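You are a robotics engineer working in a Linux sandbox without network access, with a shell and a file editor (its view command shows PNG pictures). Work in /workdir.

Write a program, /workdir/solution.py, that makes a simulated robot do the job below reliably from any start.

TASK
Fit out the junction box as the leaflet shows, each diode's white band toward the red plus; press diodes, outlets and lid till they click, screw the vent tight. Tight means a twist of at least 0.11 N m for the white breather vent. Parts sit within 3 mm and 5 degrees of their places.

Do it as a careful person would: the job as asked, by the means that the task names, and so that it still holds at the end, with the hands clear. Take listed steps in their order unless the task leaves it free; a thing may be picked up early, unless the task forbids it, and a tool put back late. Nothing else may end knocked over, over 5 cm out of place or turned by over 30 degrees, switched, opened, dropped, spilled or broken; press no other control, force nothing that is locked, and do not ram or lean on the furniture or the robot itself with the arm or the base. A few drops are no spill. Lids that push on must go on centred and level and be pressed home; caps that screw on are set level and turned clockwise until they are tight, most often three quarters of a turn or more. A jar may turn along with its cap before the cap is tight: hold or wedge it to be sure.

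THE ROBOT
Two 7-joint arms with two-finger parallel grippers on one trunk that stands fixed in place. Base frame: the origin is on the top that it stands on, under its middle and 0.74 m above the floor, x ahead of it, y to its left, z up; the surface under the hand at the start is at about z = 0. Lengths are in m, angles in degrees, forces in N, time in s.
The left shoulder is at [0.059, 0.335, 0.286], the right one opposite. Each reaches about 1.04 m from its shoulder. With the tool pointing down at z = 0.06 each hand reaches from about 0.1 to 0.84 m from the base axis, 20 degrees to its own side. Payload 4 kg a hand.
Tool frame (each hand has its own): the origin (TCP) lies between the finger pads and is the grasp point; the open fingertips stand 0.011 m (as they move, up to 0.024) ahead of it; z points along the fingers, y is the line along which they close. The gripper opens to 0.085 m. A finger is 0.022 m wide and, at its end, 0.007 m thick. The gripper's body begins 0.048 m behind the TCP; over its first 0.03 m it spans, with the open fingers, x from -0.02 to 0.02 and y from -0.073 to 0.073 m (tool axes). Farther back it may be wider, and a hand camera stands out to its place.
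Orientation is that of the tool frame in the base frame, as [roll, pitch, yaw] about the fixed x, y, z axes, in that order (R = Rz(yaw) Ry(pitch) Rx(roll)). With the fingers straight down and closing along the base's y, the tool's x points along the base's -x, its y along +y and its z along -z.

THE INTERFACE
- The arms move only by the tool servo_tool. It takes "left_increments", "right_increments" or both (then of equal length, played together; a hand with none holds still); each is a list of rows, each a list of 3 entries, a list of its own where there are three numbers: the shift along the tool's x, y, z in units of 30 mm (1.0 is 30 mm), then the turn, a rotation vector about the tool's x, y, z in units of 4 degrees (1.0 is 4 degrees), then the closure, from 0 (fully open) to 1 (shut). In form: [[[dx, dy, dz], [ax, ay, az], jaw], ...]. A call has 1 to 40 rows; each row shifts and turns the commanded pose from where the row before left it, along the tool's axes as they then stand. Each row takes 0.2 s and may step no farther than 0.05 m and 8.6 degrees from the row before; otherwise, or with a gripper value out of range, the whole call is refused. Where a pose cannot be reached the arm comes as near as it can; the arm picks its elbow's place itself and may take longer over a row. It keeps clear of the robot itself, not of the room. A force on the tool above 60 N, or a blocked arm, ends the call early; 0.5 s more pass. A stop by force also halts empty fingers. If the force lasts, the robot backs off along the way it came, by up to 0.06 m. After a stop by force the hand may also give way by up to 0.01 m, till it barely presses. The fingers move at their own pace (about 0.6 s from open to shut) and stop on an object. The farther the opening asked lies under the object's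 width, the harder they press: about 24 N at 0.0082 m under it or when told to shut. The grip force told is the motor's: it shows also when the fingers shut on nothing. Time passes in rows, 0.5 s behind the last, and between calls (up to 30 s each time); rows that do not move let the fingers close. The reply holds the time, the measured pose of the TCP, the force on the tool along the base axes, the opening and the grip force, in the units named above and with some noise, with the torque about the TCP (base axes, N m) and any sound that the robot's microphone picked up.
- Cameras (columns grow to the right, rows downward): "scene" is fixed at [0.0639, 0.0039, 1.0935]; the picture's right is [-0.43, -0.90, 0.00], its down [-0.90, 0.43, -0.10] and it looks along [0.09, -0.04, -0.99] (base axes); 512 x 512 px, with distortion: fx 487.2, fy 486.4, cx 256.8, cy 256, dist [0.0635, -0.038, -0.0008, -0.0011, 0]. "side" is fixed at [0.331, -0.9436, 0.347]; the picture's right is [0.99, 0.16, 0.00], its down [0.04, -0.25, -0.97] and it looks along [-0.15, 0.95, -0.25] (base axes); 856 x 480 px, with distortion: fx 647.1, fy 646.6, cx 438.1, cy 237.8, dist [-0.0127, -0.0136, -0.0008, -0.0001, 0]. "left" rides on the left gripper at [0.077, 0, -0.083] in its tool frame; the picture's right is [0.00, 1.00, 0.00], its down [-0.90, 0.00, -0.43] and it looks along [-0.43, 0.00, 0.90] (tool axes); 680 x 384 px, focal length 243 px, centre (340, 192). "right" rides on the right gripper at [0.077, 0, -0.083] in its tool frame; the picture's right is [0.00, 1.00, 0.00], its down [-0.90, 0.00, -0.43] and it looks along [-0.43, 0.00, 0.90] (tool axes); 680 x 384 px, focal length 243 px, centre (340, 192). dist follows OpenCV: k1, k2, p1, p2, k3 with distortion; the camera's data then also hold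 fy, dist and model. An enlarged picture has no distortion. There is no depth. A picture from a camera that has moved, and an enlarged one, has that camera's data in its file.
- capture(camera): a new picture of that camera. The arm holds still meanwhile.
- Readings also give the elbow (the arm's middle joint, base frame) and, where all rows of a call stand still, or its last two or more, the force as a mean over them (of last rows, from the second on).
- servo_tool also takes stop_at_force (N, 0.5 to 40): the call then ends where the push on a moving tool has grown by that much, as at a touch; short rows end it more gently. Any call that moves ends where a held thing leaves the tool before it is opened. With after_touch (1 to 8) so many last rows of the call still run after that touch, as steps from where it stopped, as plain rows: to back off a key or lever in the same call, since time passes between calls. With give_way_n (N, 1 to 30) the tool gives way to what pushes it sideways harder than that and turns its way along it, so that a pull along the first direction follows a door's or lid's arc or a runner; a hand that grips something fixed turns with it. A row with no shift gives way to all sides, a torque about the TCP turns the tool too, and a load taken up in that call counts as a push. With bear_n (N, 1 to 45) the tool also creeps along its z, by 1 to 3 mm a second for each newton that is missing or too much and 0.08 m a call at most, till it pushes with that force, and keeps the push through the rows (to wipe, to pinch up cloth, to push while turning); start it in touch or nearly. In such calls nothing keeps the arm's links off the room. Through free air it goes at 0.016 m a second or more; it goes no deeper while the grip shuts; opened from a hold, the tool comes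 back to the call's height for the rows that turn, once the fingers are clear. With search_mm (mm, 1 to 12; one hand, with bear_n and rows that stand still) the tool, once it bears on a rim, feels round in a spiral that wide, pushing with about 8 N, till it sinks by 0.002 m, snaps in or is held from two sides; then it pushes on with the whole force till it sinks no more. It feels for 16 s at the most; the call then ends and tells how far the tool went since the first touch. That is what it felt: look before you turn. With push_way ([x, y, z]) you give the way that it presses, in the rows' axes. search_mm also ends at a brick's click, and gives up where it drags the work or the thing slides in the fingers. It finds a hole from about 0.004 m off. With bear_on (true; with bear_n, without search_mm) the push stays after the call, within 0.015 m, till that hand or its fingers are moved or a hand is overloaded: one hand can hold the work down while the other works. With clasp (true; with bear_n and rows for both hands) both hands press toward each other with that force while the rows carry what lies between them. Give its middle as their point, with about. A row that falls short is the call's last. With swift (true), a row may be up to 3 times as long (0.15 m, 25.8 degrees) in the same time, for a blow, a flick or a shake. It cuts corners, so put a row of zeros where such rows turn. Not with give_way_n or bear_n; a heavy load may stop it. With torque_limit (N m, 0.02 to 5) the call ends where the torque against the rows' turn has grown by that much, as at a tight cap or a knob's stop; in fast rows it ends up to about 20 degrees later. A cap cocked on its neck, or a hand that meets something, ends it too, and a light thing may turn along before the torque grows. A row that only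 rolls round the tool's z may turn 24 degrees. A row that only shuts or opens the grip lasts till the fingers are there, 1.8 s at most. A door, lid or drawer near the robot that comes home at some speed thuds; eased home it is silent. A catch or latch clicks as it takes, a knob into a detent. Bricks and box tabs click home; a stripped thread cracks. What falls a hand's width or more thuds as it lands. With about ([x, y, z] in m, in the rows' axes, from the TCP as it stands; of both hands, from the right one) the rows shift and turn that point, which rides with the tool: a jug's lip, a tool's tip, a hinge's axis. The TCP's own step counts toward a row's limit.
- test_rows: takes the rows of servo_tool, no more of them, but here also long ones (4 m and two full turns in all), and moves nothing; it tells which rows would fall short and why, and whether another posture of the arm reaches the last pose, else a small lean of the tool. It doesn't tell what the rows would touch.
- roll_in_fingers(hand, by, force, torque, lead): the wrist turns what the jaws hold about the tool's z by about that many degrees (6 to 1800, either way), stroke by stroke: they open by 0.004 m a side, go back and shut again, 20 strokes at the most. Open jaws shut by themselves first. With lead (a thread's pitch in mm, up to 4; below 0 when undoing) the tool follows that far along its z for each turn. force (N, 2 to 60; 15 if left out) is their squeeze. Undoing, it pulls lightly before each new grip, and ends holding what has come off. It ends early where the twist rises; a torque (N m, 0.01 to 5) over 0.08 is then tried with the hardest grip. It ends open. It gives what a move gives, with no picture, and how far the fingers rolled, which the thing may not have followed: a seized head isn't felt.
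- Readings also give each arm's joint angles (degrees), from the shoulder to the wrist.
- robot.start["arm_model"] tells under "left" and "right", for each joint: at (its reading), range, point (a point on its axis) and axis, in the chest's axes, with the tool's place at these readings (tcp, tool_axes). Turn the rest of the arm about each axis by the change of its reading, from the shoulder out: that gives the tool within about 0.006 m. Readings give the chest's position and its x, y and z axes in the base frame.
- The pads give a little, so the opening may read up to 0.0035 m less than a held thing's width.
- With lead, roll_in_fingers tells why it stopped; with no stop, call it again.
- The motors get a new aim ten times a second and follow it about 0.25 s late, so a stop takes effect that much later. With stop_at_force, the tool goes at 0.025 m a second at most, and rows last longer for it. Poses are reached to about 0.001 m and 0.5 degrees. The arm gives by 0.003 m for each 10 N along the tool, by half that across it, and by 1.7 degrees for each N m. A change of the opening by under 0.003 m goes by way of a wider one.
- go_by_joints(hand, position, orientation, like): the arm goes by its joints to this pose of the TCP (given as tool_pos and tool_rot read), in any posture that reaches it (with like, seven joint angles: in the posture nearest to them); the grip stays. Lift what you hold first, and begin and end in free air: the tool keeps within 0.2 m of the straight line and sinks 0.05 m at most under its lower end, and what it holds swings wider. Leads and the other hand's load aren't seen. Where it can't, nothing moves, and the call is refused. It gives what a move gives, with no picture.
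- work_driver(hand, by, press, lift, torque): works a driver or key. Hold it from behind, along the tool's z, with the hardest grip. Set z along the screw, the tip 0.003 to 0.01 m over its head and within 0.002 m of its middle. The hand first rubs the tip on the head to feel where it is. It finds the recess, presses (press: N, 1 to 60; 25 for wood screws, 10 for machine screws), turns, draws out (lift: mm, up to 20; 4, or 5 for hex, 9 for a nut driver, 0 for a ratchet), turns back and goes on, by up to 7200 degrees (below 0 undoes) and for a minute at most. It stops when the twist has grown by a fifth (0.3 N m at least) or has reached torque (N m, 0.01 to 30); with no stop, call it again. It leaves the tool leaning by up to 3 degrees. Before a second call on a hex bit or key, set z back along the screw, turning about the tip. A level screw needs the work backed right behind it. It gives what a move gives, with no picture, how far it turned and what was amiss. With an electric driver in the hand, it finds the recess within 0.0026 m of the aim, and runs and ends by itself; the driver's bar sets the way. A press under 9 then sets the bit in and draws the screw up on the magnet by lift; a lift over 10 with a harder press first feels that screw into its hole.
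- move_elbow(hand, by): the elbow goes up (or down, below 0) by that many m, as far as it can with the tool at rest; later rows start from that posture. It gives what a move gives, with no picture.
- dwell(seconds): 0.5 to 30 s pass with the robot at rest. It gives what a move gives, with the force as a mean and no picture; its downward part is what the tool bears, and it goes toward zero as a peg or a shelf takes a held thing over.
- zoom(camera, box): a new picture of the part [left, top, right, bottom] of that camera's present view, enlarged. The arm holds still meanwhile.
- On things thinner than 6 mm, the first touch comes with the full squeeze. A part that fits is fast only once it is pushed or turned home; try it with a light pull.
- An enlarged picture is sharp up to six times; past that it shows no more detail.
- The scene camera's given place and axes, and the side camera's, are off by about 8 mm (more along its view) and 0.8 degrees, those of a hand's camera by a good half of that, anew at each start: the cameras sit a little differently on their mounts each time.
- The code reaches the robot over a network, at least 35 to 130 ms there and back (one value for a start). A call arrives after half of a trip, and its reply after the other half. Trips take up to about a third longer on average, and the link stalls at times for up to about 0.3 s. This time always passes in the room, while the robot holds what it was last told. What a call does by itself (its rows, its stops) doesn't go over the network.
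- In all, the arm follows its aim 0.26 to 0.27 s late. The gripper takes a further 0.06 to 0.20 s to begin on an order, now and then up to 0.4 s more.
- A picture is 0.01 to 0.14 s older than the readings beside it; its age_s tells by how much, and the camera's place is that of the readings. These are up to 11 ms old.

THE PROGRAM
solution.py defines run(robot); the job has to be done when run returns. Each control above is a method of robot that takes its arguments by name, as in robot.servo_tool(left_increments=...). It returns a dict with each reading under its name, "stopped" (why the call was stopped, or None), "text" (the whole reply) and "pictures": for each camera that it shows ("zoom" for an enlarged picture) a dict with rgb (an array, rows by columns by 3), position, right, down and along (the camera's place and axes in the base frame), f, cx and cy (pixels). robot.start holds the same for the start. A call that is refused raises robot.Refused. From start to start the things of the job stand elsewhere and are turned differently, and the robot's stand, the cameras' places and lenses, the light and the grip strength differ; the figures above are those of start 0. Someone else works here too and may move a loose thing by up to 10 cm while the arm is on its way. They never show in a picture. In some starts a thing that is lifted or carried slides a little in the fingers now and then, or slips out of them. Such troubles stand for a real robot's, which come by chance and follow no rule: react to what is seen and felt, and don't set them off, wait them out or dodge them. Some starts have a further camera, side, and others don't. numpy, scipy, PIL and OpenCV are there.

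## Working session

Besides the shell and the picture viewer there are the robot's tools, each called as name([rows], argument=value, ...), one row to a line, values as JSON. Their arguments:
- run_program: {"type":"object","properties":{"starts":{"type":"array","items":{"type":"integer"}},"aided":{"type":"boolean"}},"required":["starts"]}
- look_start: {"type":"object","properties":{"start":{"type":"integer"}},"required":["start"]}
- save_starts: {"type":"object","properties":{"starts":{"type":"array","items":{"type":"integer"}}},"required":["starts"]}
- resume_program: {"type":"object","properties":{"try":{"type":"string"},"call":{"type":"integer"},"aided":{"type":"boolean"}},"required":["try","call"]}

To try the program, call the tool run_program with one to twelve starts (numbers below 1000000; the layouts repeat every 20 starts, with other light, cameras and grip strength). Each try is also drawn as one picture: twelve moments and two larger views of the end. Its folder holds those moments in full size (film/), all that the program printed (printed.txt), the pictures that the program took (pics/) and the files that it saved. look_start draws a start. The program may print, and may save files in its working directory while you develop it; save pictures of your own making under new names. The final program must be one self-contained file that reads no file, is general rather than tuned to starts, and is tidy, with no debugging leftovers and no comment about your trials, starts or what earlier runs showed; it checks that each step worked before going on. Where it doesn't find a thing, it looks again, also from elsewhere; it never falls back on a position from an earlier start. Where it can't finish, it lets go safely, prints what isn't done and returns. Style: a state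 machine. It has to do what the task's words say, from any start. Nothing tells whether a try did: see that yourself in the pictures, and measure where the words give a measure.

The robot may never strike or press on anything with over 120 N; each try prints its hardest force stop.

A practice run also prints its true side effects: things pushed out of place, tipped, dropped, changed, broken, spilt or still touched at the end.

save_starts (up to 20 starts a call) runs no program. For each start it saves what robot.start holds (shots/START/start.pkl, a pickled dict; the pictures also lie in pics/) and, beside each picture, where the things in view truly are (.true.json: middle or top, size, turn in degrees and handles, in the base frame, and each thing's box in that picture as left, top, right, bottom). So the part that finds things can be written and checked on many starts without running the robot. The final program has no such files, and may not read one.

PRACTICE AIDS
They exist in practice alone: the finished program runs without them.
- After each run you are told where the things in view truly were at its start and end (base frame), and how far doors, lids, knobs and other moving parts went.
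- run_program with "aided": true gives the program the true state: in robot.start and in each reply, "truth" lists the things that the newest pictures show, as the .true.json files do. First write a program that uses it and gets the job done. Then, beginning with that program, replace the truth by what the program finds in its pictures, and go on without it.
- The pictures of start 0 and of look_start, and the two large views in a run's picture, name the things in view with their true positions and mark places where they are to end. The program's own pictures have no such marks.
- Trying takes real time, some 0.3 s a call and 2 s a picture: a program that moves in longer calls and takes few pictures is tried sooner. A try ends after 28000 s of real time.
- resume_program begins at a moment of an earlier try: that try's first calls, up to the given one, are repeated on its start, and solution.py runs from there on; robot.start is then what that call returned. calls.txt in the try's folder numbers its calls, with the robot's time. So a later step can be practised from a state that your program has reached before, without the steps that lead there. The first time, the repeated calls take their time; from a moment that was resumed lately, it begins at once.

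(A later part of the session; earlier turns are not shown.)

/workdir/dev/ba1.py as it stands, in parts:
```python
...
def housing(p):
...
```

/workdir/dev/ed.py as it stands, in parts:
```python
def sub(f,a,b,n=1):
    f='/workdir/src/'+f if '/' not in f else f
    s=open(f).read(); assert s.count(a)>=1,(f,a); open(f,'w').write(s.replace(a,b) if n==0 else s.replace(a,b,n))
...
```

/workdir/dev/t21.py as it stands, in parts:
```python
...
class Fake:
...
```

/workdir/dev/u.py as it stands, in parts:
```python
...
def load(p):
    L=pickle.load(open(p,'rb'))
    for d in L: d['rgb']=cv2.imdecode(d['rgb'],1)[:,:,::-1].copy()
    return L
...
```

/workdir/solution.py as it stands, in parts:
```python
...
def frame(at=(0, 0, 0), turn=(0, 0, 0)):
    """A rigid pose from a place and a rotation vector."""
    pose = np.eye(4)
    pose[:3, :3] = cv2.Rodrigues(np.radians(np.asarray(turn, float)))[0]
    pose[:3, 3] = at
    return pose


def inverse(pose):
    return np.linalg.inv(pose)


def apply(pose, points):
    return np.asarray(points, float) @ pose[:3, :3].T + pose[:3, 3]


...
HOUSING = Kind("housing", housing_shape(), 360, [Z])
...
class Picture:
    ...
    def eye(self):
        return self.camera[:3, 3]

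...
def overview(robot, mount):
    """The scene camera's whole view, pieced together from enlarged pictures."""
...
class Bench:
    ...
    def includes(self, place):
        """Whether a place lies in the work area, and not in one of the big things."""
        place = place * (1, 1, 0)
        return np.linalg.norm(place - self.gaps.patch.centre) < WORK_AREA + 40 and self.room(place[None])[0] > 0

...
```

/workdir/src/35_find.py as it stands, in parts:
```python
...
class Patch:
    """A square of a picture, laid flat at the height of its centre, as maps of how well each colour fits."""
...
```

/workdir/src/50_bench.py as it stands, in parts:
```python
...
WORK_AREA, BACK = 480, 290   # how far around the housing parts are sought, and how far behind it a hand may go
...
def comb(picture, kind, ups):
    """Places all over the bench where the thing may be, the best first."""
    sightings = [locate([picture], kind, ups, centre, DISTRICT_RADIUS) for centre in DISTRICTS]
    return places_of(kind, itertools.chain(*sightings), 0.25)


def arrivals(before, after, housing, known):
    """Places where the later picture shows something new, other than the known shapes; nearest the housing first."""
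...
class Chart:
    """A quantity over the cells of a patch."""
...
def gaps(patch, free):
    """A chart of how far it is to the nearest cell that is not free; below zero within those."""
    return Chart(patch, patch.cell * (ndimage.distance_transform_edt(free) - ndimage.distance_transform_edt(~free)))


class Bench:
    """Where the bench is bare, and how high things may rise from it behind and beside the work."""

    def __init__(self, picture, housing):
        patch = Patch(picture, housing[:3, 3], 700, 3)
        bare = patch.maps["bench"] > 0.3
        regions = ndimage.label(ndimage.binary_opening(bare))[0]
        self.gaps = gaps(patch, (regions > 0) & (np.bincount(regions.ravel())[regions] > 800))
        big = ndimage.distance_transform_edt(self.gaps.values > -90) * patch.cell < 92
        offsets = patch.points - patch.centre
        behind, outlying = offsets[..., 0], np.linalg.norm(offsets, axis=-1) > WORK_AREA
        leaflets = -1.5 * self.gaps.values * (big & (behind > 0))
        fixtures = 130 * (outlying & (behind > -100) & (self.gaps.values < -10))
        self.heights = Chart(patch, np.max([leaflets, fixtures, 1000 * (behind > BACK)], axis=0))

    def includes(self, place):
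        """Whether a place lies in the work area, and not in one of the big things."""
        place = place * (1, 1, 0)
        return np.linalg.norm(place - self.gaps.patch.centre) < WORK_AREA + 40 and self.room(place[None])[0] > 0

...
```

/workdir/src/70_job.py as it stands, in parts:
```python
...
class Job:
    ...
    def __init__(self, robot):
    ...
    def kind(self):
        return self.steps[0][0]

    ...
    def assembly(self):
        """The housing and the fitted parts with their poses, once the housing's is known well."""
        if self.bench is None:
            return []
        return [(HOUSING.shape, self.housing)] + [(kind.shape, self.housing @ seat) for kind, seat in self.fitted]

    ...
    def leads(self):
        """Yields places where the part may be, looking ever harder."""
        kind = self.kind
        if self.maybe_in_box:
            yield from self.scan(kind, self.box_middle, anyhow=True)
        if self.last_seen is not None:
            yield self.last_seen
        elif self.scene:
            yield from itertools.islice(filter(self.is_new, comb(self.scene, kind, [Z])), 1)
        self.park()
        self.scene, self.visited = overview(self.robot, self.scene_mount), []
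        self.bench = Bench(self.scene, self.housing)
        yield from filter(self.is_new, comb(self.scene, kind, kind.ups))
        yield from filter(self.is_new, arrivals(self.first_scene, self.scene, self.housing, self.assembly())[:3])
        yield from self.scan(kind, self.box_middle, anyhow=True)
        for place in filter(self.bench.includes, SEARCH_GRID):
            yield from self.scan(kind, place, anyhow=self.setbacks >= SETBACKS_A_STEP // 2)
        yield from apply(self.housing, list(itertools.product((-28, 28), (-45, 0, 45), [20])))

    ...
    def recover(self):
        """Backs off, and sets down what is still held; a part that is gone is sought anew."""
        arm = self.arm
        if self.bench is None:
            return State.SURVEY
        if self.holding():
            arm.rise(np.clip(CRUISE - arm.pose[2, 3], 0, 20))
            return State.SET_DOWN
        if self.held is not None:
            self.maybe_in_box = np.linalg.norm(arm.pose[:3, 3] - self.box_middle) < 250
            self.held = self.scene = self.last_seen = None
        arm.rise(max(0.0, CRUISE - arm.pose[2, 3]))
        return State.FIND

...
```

View /workdir/view/a.png

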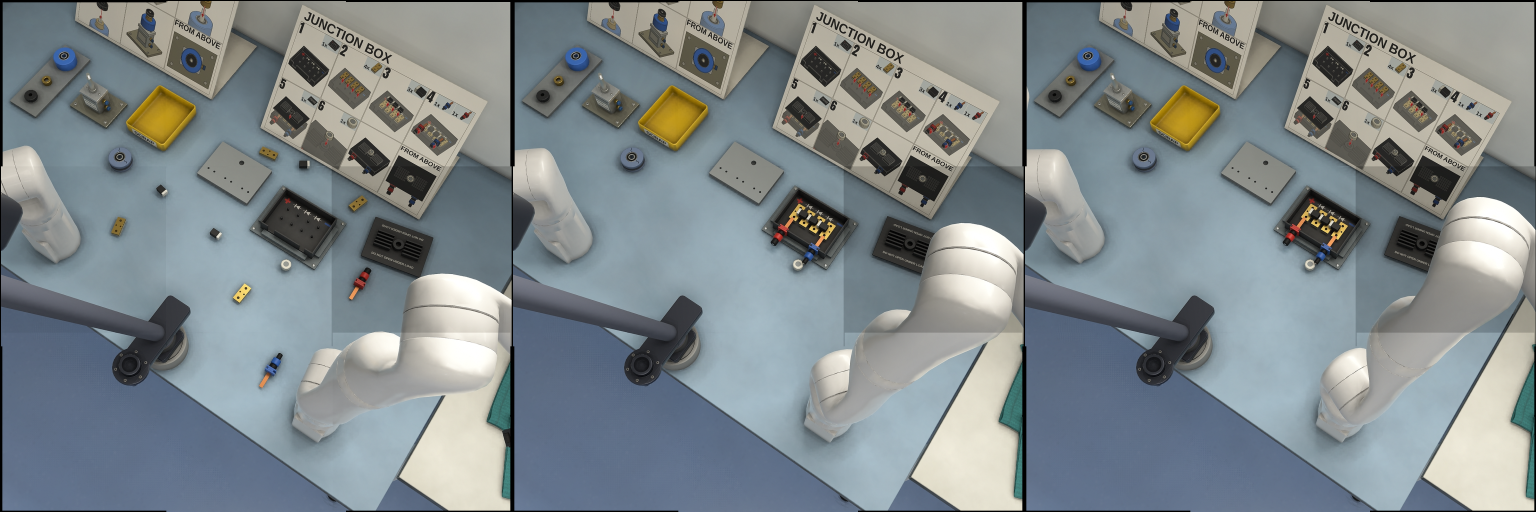

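```bash
cd /workdir/runs/039_start120; head -c 1200 calls.txt; echo; grep -n "move_elbow" calls.txt | head -20; grep -n "scene" calls.txt | awk 'NR%9==1' | cut -c1-200
```

```text
1 0.1 s test_rows
2 4.7 s servo_tool
3 5.7 s move_elbow
4 5.8 s test_rows
5 10.6 s servo_tool
6 11.5 s move_elbow
7 11.7 s zoom
8 11.8 s zoom
9 12.1 s zoom
10 12.2 s zoom
11 12.3 s zoom
12 12.5 s zoom
13 12.6 s zoom
14 12.7 s zoom
15 12.8 s zoom
16 20.7 s test_rows
17 26.7 s servo_tool
18 26.8 s zoom
19 28.4 s test_rows
20 30.4 s servo_tool
21 30.5 s zoom
22 32.4 s test_rows
23 37.6 s servo_tool
24 37.8 s zoom
25 39.6 s test_rows
26 41.6 s servo_tool
27 41.7 s zoom
28 44.0 s test_rows
29 51.0 s servo_tool
30 52.4 s move_elbow
31 52.5 s test_rows
32 58.0 s servo_tool
33 58.1 s zoom
34 59.8 s test_rows
35 61.9 s servo_tool
36 62.0 s zoom
37 63.9 s test_rows
38 69.3 s servo_tool
39 69.4 s zoom
40 71.2 s test_rows
41 73.2 s servo_tool
42 73.3 s zoom
43 78.1 s test_rows
44 80.2 s servo_tool
45 80.3 s zoom
46 80.4 s test_rows
47 83.2 s servo_tool
48 83.3 s zoom
49 93.0 s test_rows
50 96.4 s servo_tool
51 96.5 s zoom
52 99.0 s servo_tool
53 99.1 s zoom
54 101.1 s servo_tool
55 101.2 s zoom
56 102.9 s servo_tool
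57 104.3 s servo_tool
58 104.4 s zoom
59 104.8 s test_rows
60 108.8 s servo_tool
61 108.9 s zoom
62 109.2 s zoom
63 111.4 s servo_tool
64 112.4 s servo_tool
65 114.5 s servo_tool
6
3:3 5.7 s move_elbow
6:6 11.5 s move_elbow
30:30 52.4 s move_elbow
99:99 167.8 s move_elbow
130:130 221.6 s move_elbow
316:316 495.6 s move_elbow
352:352 562.9 s move_elbow
384:384 637.8 s move_elbow
405:405 672.2 s move_elbow
411:411 691.8 s move_elbow
462:462 803.2 s move_elbow
465:465 808.1 s move_elbow
480:480 834.3 s move_elbow
489:489 854.2 s move_elbow
504:504 882.6 s move_elbow
507:507 889.7 s move_elbow
516:516 903.7 s move_elbow
519:519 910.8 s move_elbow
540:540 940.5 s move_elbow
573:573 1015.2 s move_elbow
```

```bash
cd /workdir/dev; cat trace.py watch.py tr.sh
```

```text
import pickle as _pk, time as _tm
class Tap:
    """dev only: logs calls and keeps pictures"""
    def __init__(s, robot, verbose=True):
        s._r = robot; s.start = robot.start; s.Refused = robot.Refused; s.log = []; s.tag = ''; s.n = 0; s.t0 = _tm.time(); s.v = verbose; s.truth = robot.start.get('truth'); s.last = robot.start; s.lines = []
    def say(s, *a):
        s.lines.append(' '.join(str(np.round(x, 2).tolist()) if isinstance(x, (np.ndarray, np.floating, float)) else str(x) for x in a))
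    def __getattr__(s, name):
        f = getattr(s._r, name)
        def g(**kw):
            if _tm.time()-s.t0 > 5400: raise TimeoutError('dev cap')
            r = f(**kw); s.n += 1
            s.truth = r.get('truth', s.truth)
            for k, v in r['pictures'].items():
                d = dict(v); d['rgb'] = cv2.imencode('.jpg', np.asarray(v['rgb'])[:, :, ::-1], [cv2.IMWRITE_JPEG_QUALITY, 97, cv2.IMWRITE_JPEG_SAMPLING_FACTOR, 0x111111])[1]
                d.update(tag=s.tag, cam=kw.get('camera'), n=s.n, truth=r.get('truth'), read={a: b for a, b in s.last.items() if a.startswith(('left_', 'right_'))}); s.log.append(d)
            if 'time' in r:
                s.last = r
                h = kw.get('hand') or ('left' if 'left_increments' in kw else 'right')
                txt = ' | '.join(l for l in r['text'].split('\n') if (l.split(':')[0] not in s.start or l.startswith('stopped')) and not l.startswith(('right joints', 'left joints', 'stops so far')))
                opt = {k: v for k, v in kw.items() if 'incr' not in k and k not in ('hand', 'position', 'orientation', 'like')}
                s.say(' #%d' % s.n, r['time'], '' if name == 'servo_tool' else name, h[0], opt or '', (np.array(r[h+'_tool_pos'])*1000).round(1), 'F', r[h+'_ft_force'], 'M', r[h+'_moment'], 'w', round(r[h+'_gripper_width']*1000, 1), r[h+'_gripper_force'], txt.replace("the force on the tool changed by as much as was asked; the commanded pose now lies on the row's line, as far along as the tool got", 'TOUCH'))
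            elif name == 'test_rows' and 'short' in r['text']: s.say(' #%d' % s.n, r['text'], s.last['left_joint angles'], s.last['right_joint angles'])
            return r
        return g
    def save(s):
        _pk.dump(s.log, open('log.pkl', 'wb')); open('trace.txt', 'w').write('\n'.join(s.lines)+'\n'); import resource; print('real %.0f s, %d MB' % (_tm.time()-s.t0, resource.getrusage(0).ru_maxrss//1024))
_fit, _locate, _rummage = fit, locate, rummage
def _err(a, b): d = inverse(b) @ a; return np.r_[d[:3, 3], turn_of(d)]
_KINDS = (HOUSING, BLOCK, DIODE, RED_OUTLET, BLUE_OUTLET, LID, VENT)
RESUME = None
def watched(robot, cls=None):
    global fit, locate, rummage
    R = Tap(robot); depth = [0]
    def fit(pictures, shape, pose, *a, **k):
        q = _fit(pictures, shape, pose, *a, **k)
        if not depth[0] and R.tag != 'calibrate':
            name = ([k.name for k in _KINDS if k.shape is shape]+['other'])[0]
            R.log[-1].setdefault('fits', []).append((name, q)); R.log[-1]['camera'] = pictures[-1].camera
            R.say('   fit', name, _err(q, pose), agreement(pictures[-1], shape, q))
        return q
    def locate(pictures, kind, *a, **k):
        depth[0] += 1; r = _locate(pictures, kind, *a, **k); depth[0] -= 1
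        if len(pictures) > 1:
            R.say('   locate', kind.name, [(round(float(m), 2), p[:3, 3].round(1).tolist(), p[2, :3].round(2).tolist()) for m, p in r[:2]])
            for d, p in zip(R.log[-len(pictures):], pictures):
                d['camera'] = p.camera; d['place'] = a[1]
                if r: d.setdefault('fits', []).append((kind.name, r[0][1]))
        return r
    def rummage(pictures, kind, *a, **k):
        depth[0] += 1; r = _rummage(pictures, kind, *a, **k); depth[0] -= 1
        R.say('   rummage #%d' % R.n, kind.name, round(a[1]), [(round(float(m), 2), apply(p, kind.middle).round().tolist(), p[2, :3].round(2).tolist()) for m, p in r[:2]])
        for d, p in zip(R.log[-len(pictures):], pictures):
            d['camera'] = p.camera; d['place'] = a[0]; d['rum'] = (kind.name, a[0], a[1], r[:1])
            if r: d['fits'] = [(kind.name, r[0][1])]
        return r
    job = (cls or Job)(R); R.snaps = {}
    def wrap(name):
        f = getattr(job, name)
        def g():
            R.tag = name; R.say('==', name.upper(), job.kind.name if job.steps else '', 'call', R.n, 'cpu %.0f' % _tm.process_time())
            R.snaps[R.n] = _pk.loads(_pk.dumps(dict(state=name, done=len(job.fitted), seats=[s for _, s in job.fitted], arm=job.arm.name, grip=job.grip and vars(job.grip),
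                arms=[(a.mount, a.lens.given, a.closure) for a in job.arms], **{k: getattr(job, k) for k in ('housing', 'held', 'seat', 'part', 'last_seen', 'scene_mount')})))
            try: return f()
            except Exception as e: R.say('!! SETBACK', e, '' if isinstance(e, Setback) else __import__('traceback').format_exc()); raise
            finally:
                if name == 'nudge': R.say('   drag', job.drags[-1])
                if name == 'pick' and job.grip: R.say('   grip', job.arm.name, job.grip.width, job.grip.opening, job.grip.cost, job.grip.next_up)
        setattr(job, name, g)
    for s in State:
        if s is not State.DONE: wrap(s.name.lower())
    off = job.off_seat; last = [0]
    def off_seat():
        o = off()
        if last[0] != R.n: R.say('   off', _err(o, np.eye(4))); last[0] = R.n
        return o
    job.off_seat = off_seat
    return R, job
def run(robot):
    R, job = watched(robot)
    try: job.run()
    finally: R.save(); _pk.dump(R.snaps, open('snaps.pkl', 'wb'))
#!/bin/bash
# compact trace: only lines with contact, stop texts, and notes
grep -vE "^ #[0-9]+ [0-9.]+  [lr] (\{'stop_at_force': [0-9.]+\})? \[.*w [0-9.]+ [0-9.]+ $" "$1/trace.txt" | sed -E "s/ M \[[^]]*\]//; s/(left|right)_mean force: \[[^]]*\]( \| )?//g; s/, .push_way.: \[[^]]*\]//; s/\{'//g; s/'//g; s/, / /g; s/\(right hand\)|\(left hand\)//; s/stop_at_force/saf/" | cut -c1-${2:-210}
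```

```bash
cd /workdir; cat > /tmp/e.py <<'E'
from ed import *
sub('50_bench.py','''    def __init__(self, picture, housing):
        patch = Patch(picture, housing[:3, 3], 700, 3)
''','''    def __init__(self, picture, housing):
        self.centre, self.gaps, self.heights = housing[:3, 3].copy(), None, None
        self.update(picture)

    def update(self, picture):
        """Takes in a picture. The big things stay where they are, so what seems to have grown is an arm."""
        patch = Patch(picture, self.centre, 700, 3)
''')
sub('50_bench.py','''        self.heights = Chart(patch, np.max([leaflets, fixtures, 1000 * (behind > BACK)], axis=0))
''','''        heights = np.max([leaflets, fixtures, 1000 * (behind > BACK)], axis=0)
        self.heights = Chart(patch, np.minimum(heights, self.heights.values) if self.heights else heights)
''')
sub('50_bench.py','np.linalg.norm(place - self.gaps.patch.centre)','np.linalg.norm(place - self.centre)')
sub('70_job.py','''        elif self.scene:
            yield from itertools.islice''','''        else:
            yield from itertools.islice''')
sub('70_job.py','''        self.bench = Bench(self.scene, self.housing)
        yield from filter(self.is_new, comb(self.scene, kind, kind.ups))
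        yield from filter(self.is_new, arrivals(self.first_scene, self.scene, self.housing, self.assembly())[:3])
''','''        self.bench.update(self.scene)
        yield from filter(self.is_new, comb(self.scene, kind, kind.ups))
        yield from filter(self.is_new, arrivals(self.first_scene, self.scene, self.housing, self.assembly())[:3])
        yield from filter(self.is_new, comb(self.first_scene, kind, [Z]))
''')
sub('70_job.py','''            self.held = self.scene = self.last_seen = None
''','''            self.last_seen, self.held = apply(arm.pose @ self.held, self.kind.middle) * (1, 1, 0), None
''')
E
PYTHONPATH=/workdir/dev python3 /tmp/e.py; dev/build.sh; diff solution.py dev/safe_038.py; awk 'length>120' solution.py | wc -l; cat src/30_vision.py src/35_find.py
```

```text
1197,1202c1197
<         self.centre, self.gaps, self.heights = housing[:3, 3].copy(), None, None
<         self.update(picture)
< 
<     def update(self, picture):
<         """Takes in a picture. The big things stay where they are, so what seems to have grown is an arm."""
<         patch = Patch(picture, self.centre, 700, 3)
---
>         patch = Patch(picture, housing[:3, 3], 700, 3)
1211,1212c1206
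<         heights = np.max([leaflets, fixtures, 1000 * (behind > BACK)], axis=0)
<         self.heights = Chart(patch, np.minimum(heights, self.heights.values) if self.heights else heights)
---
>         self.heights = Chart(patch, np.max([leaflets, fixtures, 1000 * (behind > BACK)], axis=0))
1217c1211
<         return np.linalg.norm(place - self.centre) < WORK_AREA + 40 and self.room(place[None])[0] > 0
---
>         return np.linalg.norm(place - self.gaps.patch.centre) < WORK_AREA + 40 and self.room(place[None])[0] > 0
1603c1597
<         else:
---
>         elif self.scene:
1607c1601
<         self.bench.update(self.scene)
---
>         self.bench = Bench(self.scene, self.housing)
1610d1603
<         yield from filter(self.is_new, comb(self.first_scene, kind, [Z]))
2022c2015
<             self.last_seen, self.held = apply(arm.pose @ self.held, self.kind.middle) * (1, 1, 0), None
---
>             self.held = self.scene = self.last_seen = None
0
# ---------------------------------------------------------------- pictures

FAILED_FIT = (ValueError, cv2.error)     # what a picture without anything usable in it may raise


class Picture:
    """An undistorted picture and its camera.

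    mount corrects the camera's given pose; screens are shapes, with their poses, that are in the way."""

    def __init__(self, data, mount, screens=()):
        self.rgb = np.asarray(data["rgb"], np.float32)
        self.given = frame(1000 * np.asarray(data["position"]))
        self.given[:3, :3] = Rotation.from_matrix(
            np.column_stack([data["right"], data["down"], data["along"]])).as_matrix()
        self.focal = data["f"]
        self.centre = np.array([data["cx"], data["cy"]]) - 0.5
        self.tones = cv2.GaussianBlur(np.sqrt(self.rgb + 10), (0, 0), 0.8)
        self.mount, self.screens = mount, list(screens)

    @property
    def camera(self):
        return self.given @ self.mount

    @property
    def eye(self):
        return self.camera[:3, 3]

    def project(self, points):
        local = apply(inverse(self.camera), points)
        return local[..., :2] / np.maximum(local[..., 2:], 1) * self.focal + self.centre

    def ray(self, pixels):
        """Directions in the camera's own axes."""
        flat = (np.asarray(pixels) - self.centre) / self.focal
        return np.concatenate([flat, np.ones_like(flat[..., :1])], axis=-1)

    def contains(self, pixels, border=0):
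        size = np.array(self.rgb.shape[1::-1]) - 1
        return np.all((pixels >= border) & (pixels <= size - border), axis=-1)

    def shows(self, points):
        return self.contains(self.project(points), 4) & ~hidden_by(self.screens, self.eye, points)


def sample(image, pixels):
    return cv2.remap(image, pixels.astype(np.float32), None, cv2.INTER_LINEAR,
                     borderMode=cv2.BORDER_REPLICATE)


def match_edges(picture, shape, pose, reach):
    """Pairs the shape's visible edge points with picture edges up to reach away.

    Gives the points, for each the normal of the plane through the eye and the edge that
    was found (camera axes), and a weight that is zero where there is no edge."""
    points, tangents, weights = shape.outline(apply(inverse(pose), picture.eye))
    world = apply(pose, points)
    keep = picture.shows(world)
    points, tangents, weights, world = points[keep], tangents[keep], weights[keep], world[keep]
    if not len(points):
        return points, points, weights
    pixels = picture.project(world)
    along = unit(picture.project(apply(pose, points + 0.1 * tangents)) - pixels)
    across = along[:, ::-1] * (1, -1)
    span = max(2.0, reach * picture.focal / np.linalg.norm(world - picture.eye, axis=1).mean())
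    steps = np.arange(-round(2 * span) - 3, round(2 * span) + 4) / 2
    line = pixels[:, None] + steps[:, None] * across[:, None]
    profile = sum(sample(picture.tones, line + k * along[:, None]) for k in (-1.5, 0, 1.5)) / 3
    slope = np.linalg.norm(profile[:, 4:] - profile[:, :-4], axis=-1)
    before, middle, after, steps = slope[:, :-2], slope[:, 1:-1], slope[:, 2:], steps[3:-3]
    merit = np.sqrt(middle) * (middle >= before) * (middle > after) * np.exp(-(steps / span) ** 2)
    best = np.arange(len(points)), merit.argmax(axis=1)
    before, middle, after = before[best], middle[best], after[best]
    fine = np.clip((after - before) / np.maximum(2 * middle - before - after, 1e-6) / 4, -0.5, 0.5)
    found = pixels + (steps[best[1]] + fine)[:, None] * across
    planes = unit(np.cross(picture.ray(found), picture.ray(found + along)))
    return points, planes, weights * np.clip((middle - 0.25) / 0.8, 0, 1) * (merit[best] > 0)


def misfit(camera, pose, match):
    """How far each matched edge point lies beside its line of sight."""
    return dot(apply(inverse(camera) @ pose, match[0]), match[1])


def strain(camera, pose, match, tolerance):
    """Misfits for least squares; those well beyond the tolerance count for little."""
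    off = misfit(camera, pose, match)
    return off / 0.1 * np.sqrt(12 * match[2] / (len(off) + 20) / (1 + (off / tolerance) ** 2))


def confirmed(picture, shape, pose):
    """For each of the shape's visible edge points, with what weight the picture confirms it."""
    match = match_edges(picture, shape, pose, 1.0)
    pixel = np.linalg.norm(pose[:3, 3] - picture.eye) / picture.focal
    return match[2] * (np.abs(misfit(picture.camera, pose, match)) < 0.35 + 0.5 * pixel)


def agreement(picture, shape, pose):
    """The share of the shape's visible edges that the picture confirms."""
    points, _, weights = shape.outline(apply(inverse(pose), picture.eye))
    return confirmed(picture, shape, pose).sum() / (weights[picture.shows(apply(pose, points))].sum() + 5)


def fit(pictures, shape, pose, slack, reach=3.0, axes=None, shift=(0, 0, 0)):
    """The pose that lays the shape's edges on those in the pictures.

    slack is how far it may be off: three shifts and three turns, in the axes given or level ones.
    shift is the share of the slack at which the fit begins."""
    axes = frame(pose[:3, 3]) if axes is None else axes
    local = inverse(axes) @ pose

    def moved(step):
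        return axes @ frame(*np.split(step * slack, 2)) @ local

    def residuals(step, matches, tolerance):
        return np.concatenate([step] + [strain(p.camera, moved(step), m, tolerance) for p, m in zip(pictures, matches)])

    step = np.r_[shift, np.zeros(3)]
    for span in np.geomspace(reach, 0.6, 5):
        matches = [match_edges(picture, shape, moved(step), span) for picture in pictures]
        step = least_squares(residuals, step, args=(matches, span / 2), max_nfev=8).x
    return moved(step)


def best_fit(picture, shape, pose, slack, axes=None):
    """Of several fits, since one may take an edge for its neighbour, the one that the picture confirms best."""
    fits = [fit([picture], shape, pose, slack, 2.5, axes)]
    fits += [fit([picture], shape, pose, slack, 1.0, axes, shift / 2) for shift in (0 * X, X, -X, Y, -Y)]
    merits = [agreement(picture, shape, fitted) for fitted in fits]
    return next(fitted for fitted, merit in zip(fits, merits) if merit > max(merits) - 0.06)


def fit_mount(pictures, shape, poses):
    """Corrects the pictures' common mount till they all see a level shape in one place; gives its pose.

    poses are where each picture by itself has the shape."""
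    middle = np.mean([pose[:3, 3] for pose in poses], axis=0) * (1, 1, 0)
    first = frame(middle, (0, 0, heading_of(poses[0])))

    def unpack(step):
        return frame(step[:3], step[3:6]), first @ frame((*step[6:8], 0), (0, 0, step[8]))

    def residuals(step, matches, tolerance):
        mount, pose = unpack(step)
        return np.concatenate([step[:3] / 5, step[3:6] / 0.5]
                              + [strain(p.given @ mount, pose, m, tolerance) for p, m in zip(pictures, matches)])

    step = np.zeros(9)
    for tolerance in (30, 0.5, 0.3, 0.25):
        matches = [match_edges(picture, shape, pose, 0.8) for picture, pose in zip(pictures, poses)]
        step = least_squares(residuals, step, args=(matches, tolerance), max_nfev=15).x
        pictures[0].mount[:], pose = unpack(step)
        poses = [pose] * len(pictures)
    return pose
# ---------------------------------------------------------------- finding things

# Ranges of lightness, warmth and greenness, as logarithms relative to the bench's own colour.
COLOURS = {"bench": ((-0.8, 0.4), (-0.05, 0.06), (-0.025, 0.025)),
           "black": ((-3.0, -0.65), (0.08, 0.35), (-0.06, 0.04)),
           "hole": ((-3.0, -0.8), (0.0, 2.0), (-0.1, 0.5)),
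           "nest": ((-0.9, -0.2), (0.1, 0.22), (-0.03, 0.03)),
           "grey": ((-0.4, 0.08), (0.14, 0.28), (-0.03, 0.03)),
           "white": ((-0.1, 1.0), (0.19, 0.42), (-0.03, 0.03)),
           "ivory": ((-0.9, 1.0), (0.18, 0.45), (-0.03, 0.05)),
           "cream": ((0.05, 1.0), (0.32, 0.45), (-0.01, 0.04)),
           "brass": ((-0.8, 0.8), (0.33, 1.3), (0.08, 0.28)),
           "copper": ((-0.8, 0.5), (0.8, 1.35), (-0.08, 0.06)),
           "red": ((-2.0, 0.1), (0.8, 1.9), (-0.8, -0.25)),
           "blue": ((-1.8, 0.0), (-1.3, -0.3), (-0.18, 0.0))}
COLOUR_MARGIN = np.array([0.25, 0.06, 0.04])
HUES = {"red": 1, "blue": -1}    # the sign of each one's warmth
ON_BENCH = np.array([3, 3, 0.2, 1, 1, 6])


def shades(rgb):
    red, green, blue = np.moveaxis(np.log(rgb + 8), -1, 0)
    return np.stack([(red + green + blue) / 3, red - blue, green - (red + blue) / 2], axis=-1)


def square(centre, half, cell):
    """A level grid of points, half cells to each side of the centre."""
    steps = cell * np.arange(-half, half + 1)
    return centre + np.stack(np.meshgrid(steps, steps, 0), axis=-1)[:, :, 0]


def bench_shade(picture, centre):
    """The bluest of the light colours that are common around the centre."""
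    points = square(centre * (1, 1, 0), 40, 4)
    tints = shades(sample(picture.rgb, picture.project(points)))[picture.shows(points)]
    if not len(tints):
        return np.zeros(3)
    light = tints[tints[:, 0] > np.percentile(tints[:, 0], 90) - 0.6]
    return np.median(light[light[:, 1] < np.percentile(light[:, 1], 15) + 0.06], axis=0)


class Patch:
    """A square of a picture, laid flat at the height of its centre, as maps of how well each colour fits."""

    def __init__(self, picture, centre, radius, cell):
        self.picture, self.centre, self.cell = picture, np.asarray(centre, float), cell
        self.half = round(radius / cell)
        self.points = square(self.centre, self.half, cell)
        pixels = picture.project(self.points)
        self.seen = picture.contains(pixels)
        blur = 0.3 * cell * picture.focal / np.linalg.norm(self.centre - picture.eye)
        self.tints = shades(sample(cv2.GaussianBlur(picture.rgb, (0, 0), blur), pixels))
        self.tints -= bench_shade(picture, self.centre)
        self.maps = {colour: self.match(colour) for colour in COLOURS}

    def match(self, colour, shade=0.0):
        """A map of how well the colour fits, if it may be darker by shade."""
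        low, high = np.transpose(COLOURS[colour])
        excess = (self.tints - np.clip(self.tints, low - shade * X, high)) / COLOUR_MARGIN
        return (np.exp(-np.minimum(dot(excess, excess), 20)) * self.seen).astype(np.float32)

    def paint(self, shape, pose, half):
        """Masks of the colours that the shape shows, half cells to each side of the centre."""
        eye, canvas = self.picture.eye, np.full((2 * half + 1,) * 2, -1, np.int32)
        corners = [apply(pose, prism.corners) for prism in shape.prisms]
        order = sorted(range(len(corners)), key=lambda i: (round(corners[i][:, 2].max(), 2),
                                                           -np.linalg.norm(corners[i].mean(axis=0) - eye)))
        for i in order:
            flat = eye + (corners[i] - eye) * (self.centre[2] - eye[2]) / (corners[i][:, 2:] - eye[2])
            cells = np.round(8 * ((flat - self.centre)[:, :2] / self.cell + half)).astype(np.int32)
            cv2.fillConvexPoly(canvas, cv2.convexHull(cells), i, shift=3)
        names = np.array([prism.colour for prism in shape.prisms] + ["bench"])
        return {str(colour): (names == colour)[canvas] for colour in np.unique(names)}

    def likeness(self, shape, pose, half):
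        """For each cell, how well the shape and the bench around it fit when shifted there from the centre."""
        shares, says = {}, []
        for colour, mask in self.paint(shape, pose, half).items():
            depth = cv2.distanceTransform(mask.astype(np.uint8), cv2.DIST_L2, 3)
            kernel = np.clip(depth - 0.8, 0, 1) * (colour != "bench" or depth < 5)
            if colour in COLOURS and kernel.any():
                shares[colour] = np.abs(cv2.filter2D(self.maps[colour], -1, kernel / kernel.sum()))
                says.append(min(1.0, kernel.sum() * self.cell ** 2 / 40))
        mean = np.average(np.sqrt(list(shares.values())), axis=0, weights=says) ** 2
        return mean * np.minimum(1, 0.4 + shares["bench"])


def has_hue(pictures, shape, pose):
    """Whether what lies at the pose is red where the shape is red, and blue where it is blue."""
    hued, balance = [prism for prism in shape.solids if prism.colour in HUES], 0.0
    for picture, prism in itertools.product(pictures, hued):
        points = apply(pose, [(prism.corners + prism.corners.mean(axis=0)) / 2])
        tints = shades(sample(picture.rgb, picture.project(points)))[picture.shows(points)]
        balance += HUES[prism.colour] * tints[:, 1].sum() / len(prism.corners)
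    return not hued or balance > 0.4


def has_band(picture, pose):
    """Whether a diode at the pose is lighter at its banded end than at the other, as far as its top shows."""
    ends = apply(pose, [[(x, side * 9, DIODE.top) for x in (-3, 0, 3)] for side in BOTH])
    banded, plain = shades(sample(picture.rgb, picture.project(ends)))[..., 0].mean(axis=1)
    return banded > plain or pose[2, 2] < 0.9 or not picture.shows(ends).all()


def ranked(sightings):
    return sorted(sightings, key=lambda sighting: -sighting[0])


def spot(patch, kind, up, radius):
    """Where, by its colours, the thing may lie within radius of the centre: (likeness, pose), the best first."""
    period, size = kind.period if up[2] else 360, kind.radius / patch.cell
    poses = [frame(patch.centre * (1, 1, 0), heading * Z) @ kind.resting(up)
             for heading in np.linspace(0, period, int(period * size / 160) + 1, endpoint=False)]
    likeness = np.array([patch.likeness(kind.shape, pose, round(1.2 * size) + 6) for pose in poses])
    best, which, shifts = likeness.max(axis=0), likeness.argmax(axis=0), patch.points - patch.centre
    peaks = (best == ndimage.maximum_filter(best, round(2 * size))) & (best > 0.45)
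    peaks &= np.abs(shifts).max(axis=-1) <= radius
    return ranked((best[i], frame(shifts[i]) @ poses[which[i]]) for i in zip(*np.nonzero(peaks)))


def locate(pictures, kind, ups, centre, radius):
    """Spots the thing in the first picture and fits its edges in all: (merit, pose), the best first."""
    cell = min(3.0, max(kind.radius / 18, radius / 110))
    patch = Patch(pictures[0], (centre[0], centre[1], 12), radius + kind.radius + 10, cell)
    sightings = []
    for up in ups:
        for likeness, pose in spot(patch, kind, up, radius)[:5]:
            pose = fit(pictures, kind.shape, pose, ON_BENCH, 1.5 + 1.5 * cell)
            if has_hue(pictures, kind.shape, pose):
                sightings.append((likeness * np.mean([agreement(p, kind.shape, pose) for p in pictures]), pose))
    return ranked(sightings)


def fit_at_any_depth(picture, shape, pose):
    """Fits a shape whose distance from the camera is only roughly known."""
    sight = unit(pose[:3, 3] - picture.eye)
    fits = [fit([picture], shape, frame(depth * sight) @ pose, np.array([3, 3, 3, 0.3, 0.3, 2]), 3)
            for depth in (-14, -7, 0, 7, 14)]
    return max(fits, key=lambda fitted: agreement(picture, shape, fitted))
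```

```bash
cd /workdir/dev; cat > t25.py <<'E'
import json,glob,numpy as np,core as C
from t21 import Fake
run='../runs/039_start120'
fs=sorted(glob.glob(run+'/pics/*_zoom.png'),key=lambda f:int(f.split('/')[-1].split('_')[0]))
sc=[f for f in fs if json.load(open(f[:-3]+'json'))['position'][2]>0.8]
F=Fake(run); F.t=iter(sc); mount=np.eye(4)
P=[C.overview(F,mount) for _ in sc[::9]]
H=C.frame((378,-80,0)); pl=C.comb(P[0],C.HOUSING,[C.Z])[0]-C.HOUSING.middle
mount[:]=C.inverse(P[0].given)@C.frame(H[:3,3]-pl)@P[0].given
b=C.Bench(P[0],H); h0=b.heights.values.copy()
for p in P:
    b.update(p); print([tuple(int(v) for v in g[:2]) for g in C.SEARCH_GRID if not b.includes(g)], ((h0-b.heights.values)>15).mean())
E
OMP_NUM_THREADS=1 python3 t25.py; cd ..; python3 -m pyflakes solution.py 2>&1 | head
```

```text
[(300, 480), (140, 480), (460, -480), (460, 480)] 0.0
[(300, 480), (140, 480), (460, -480), (460, 480)] 0.006291009633681662
[(300, 480), (140, 480), (460, -480), (460, 480)] 0.011642036049502726
python3.13: No module named pyflakes
```

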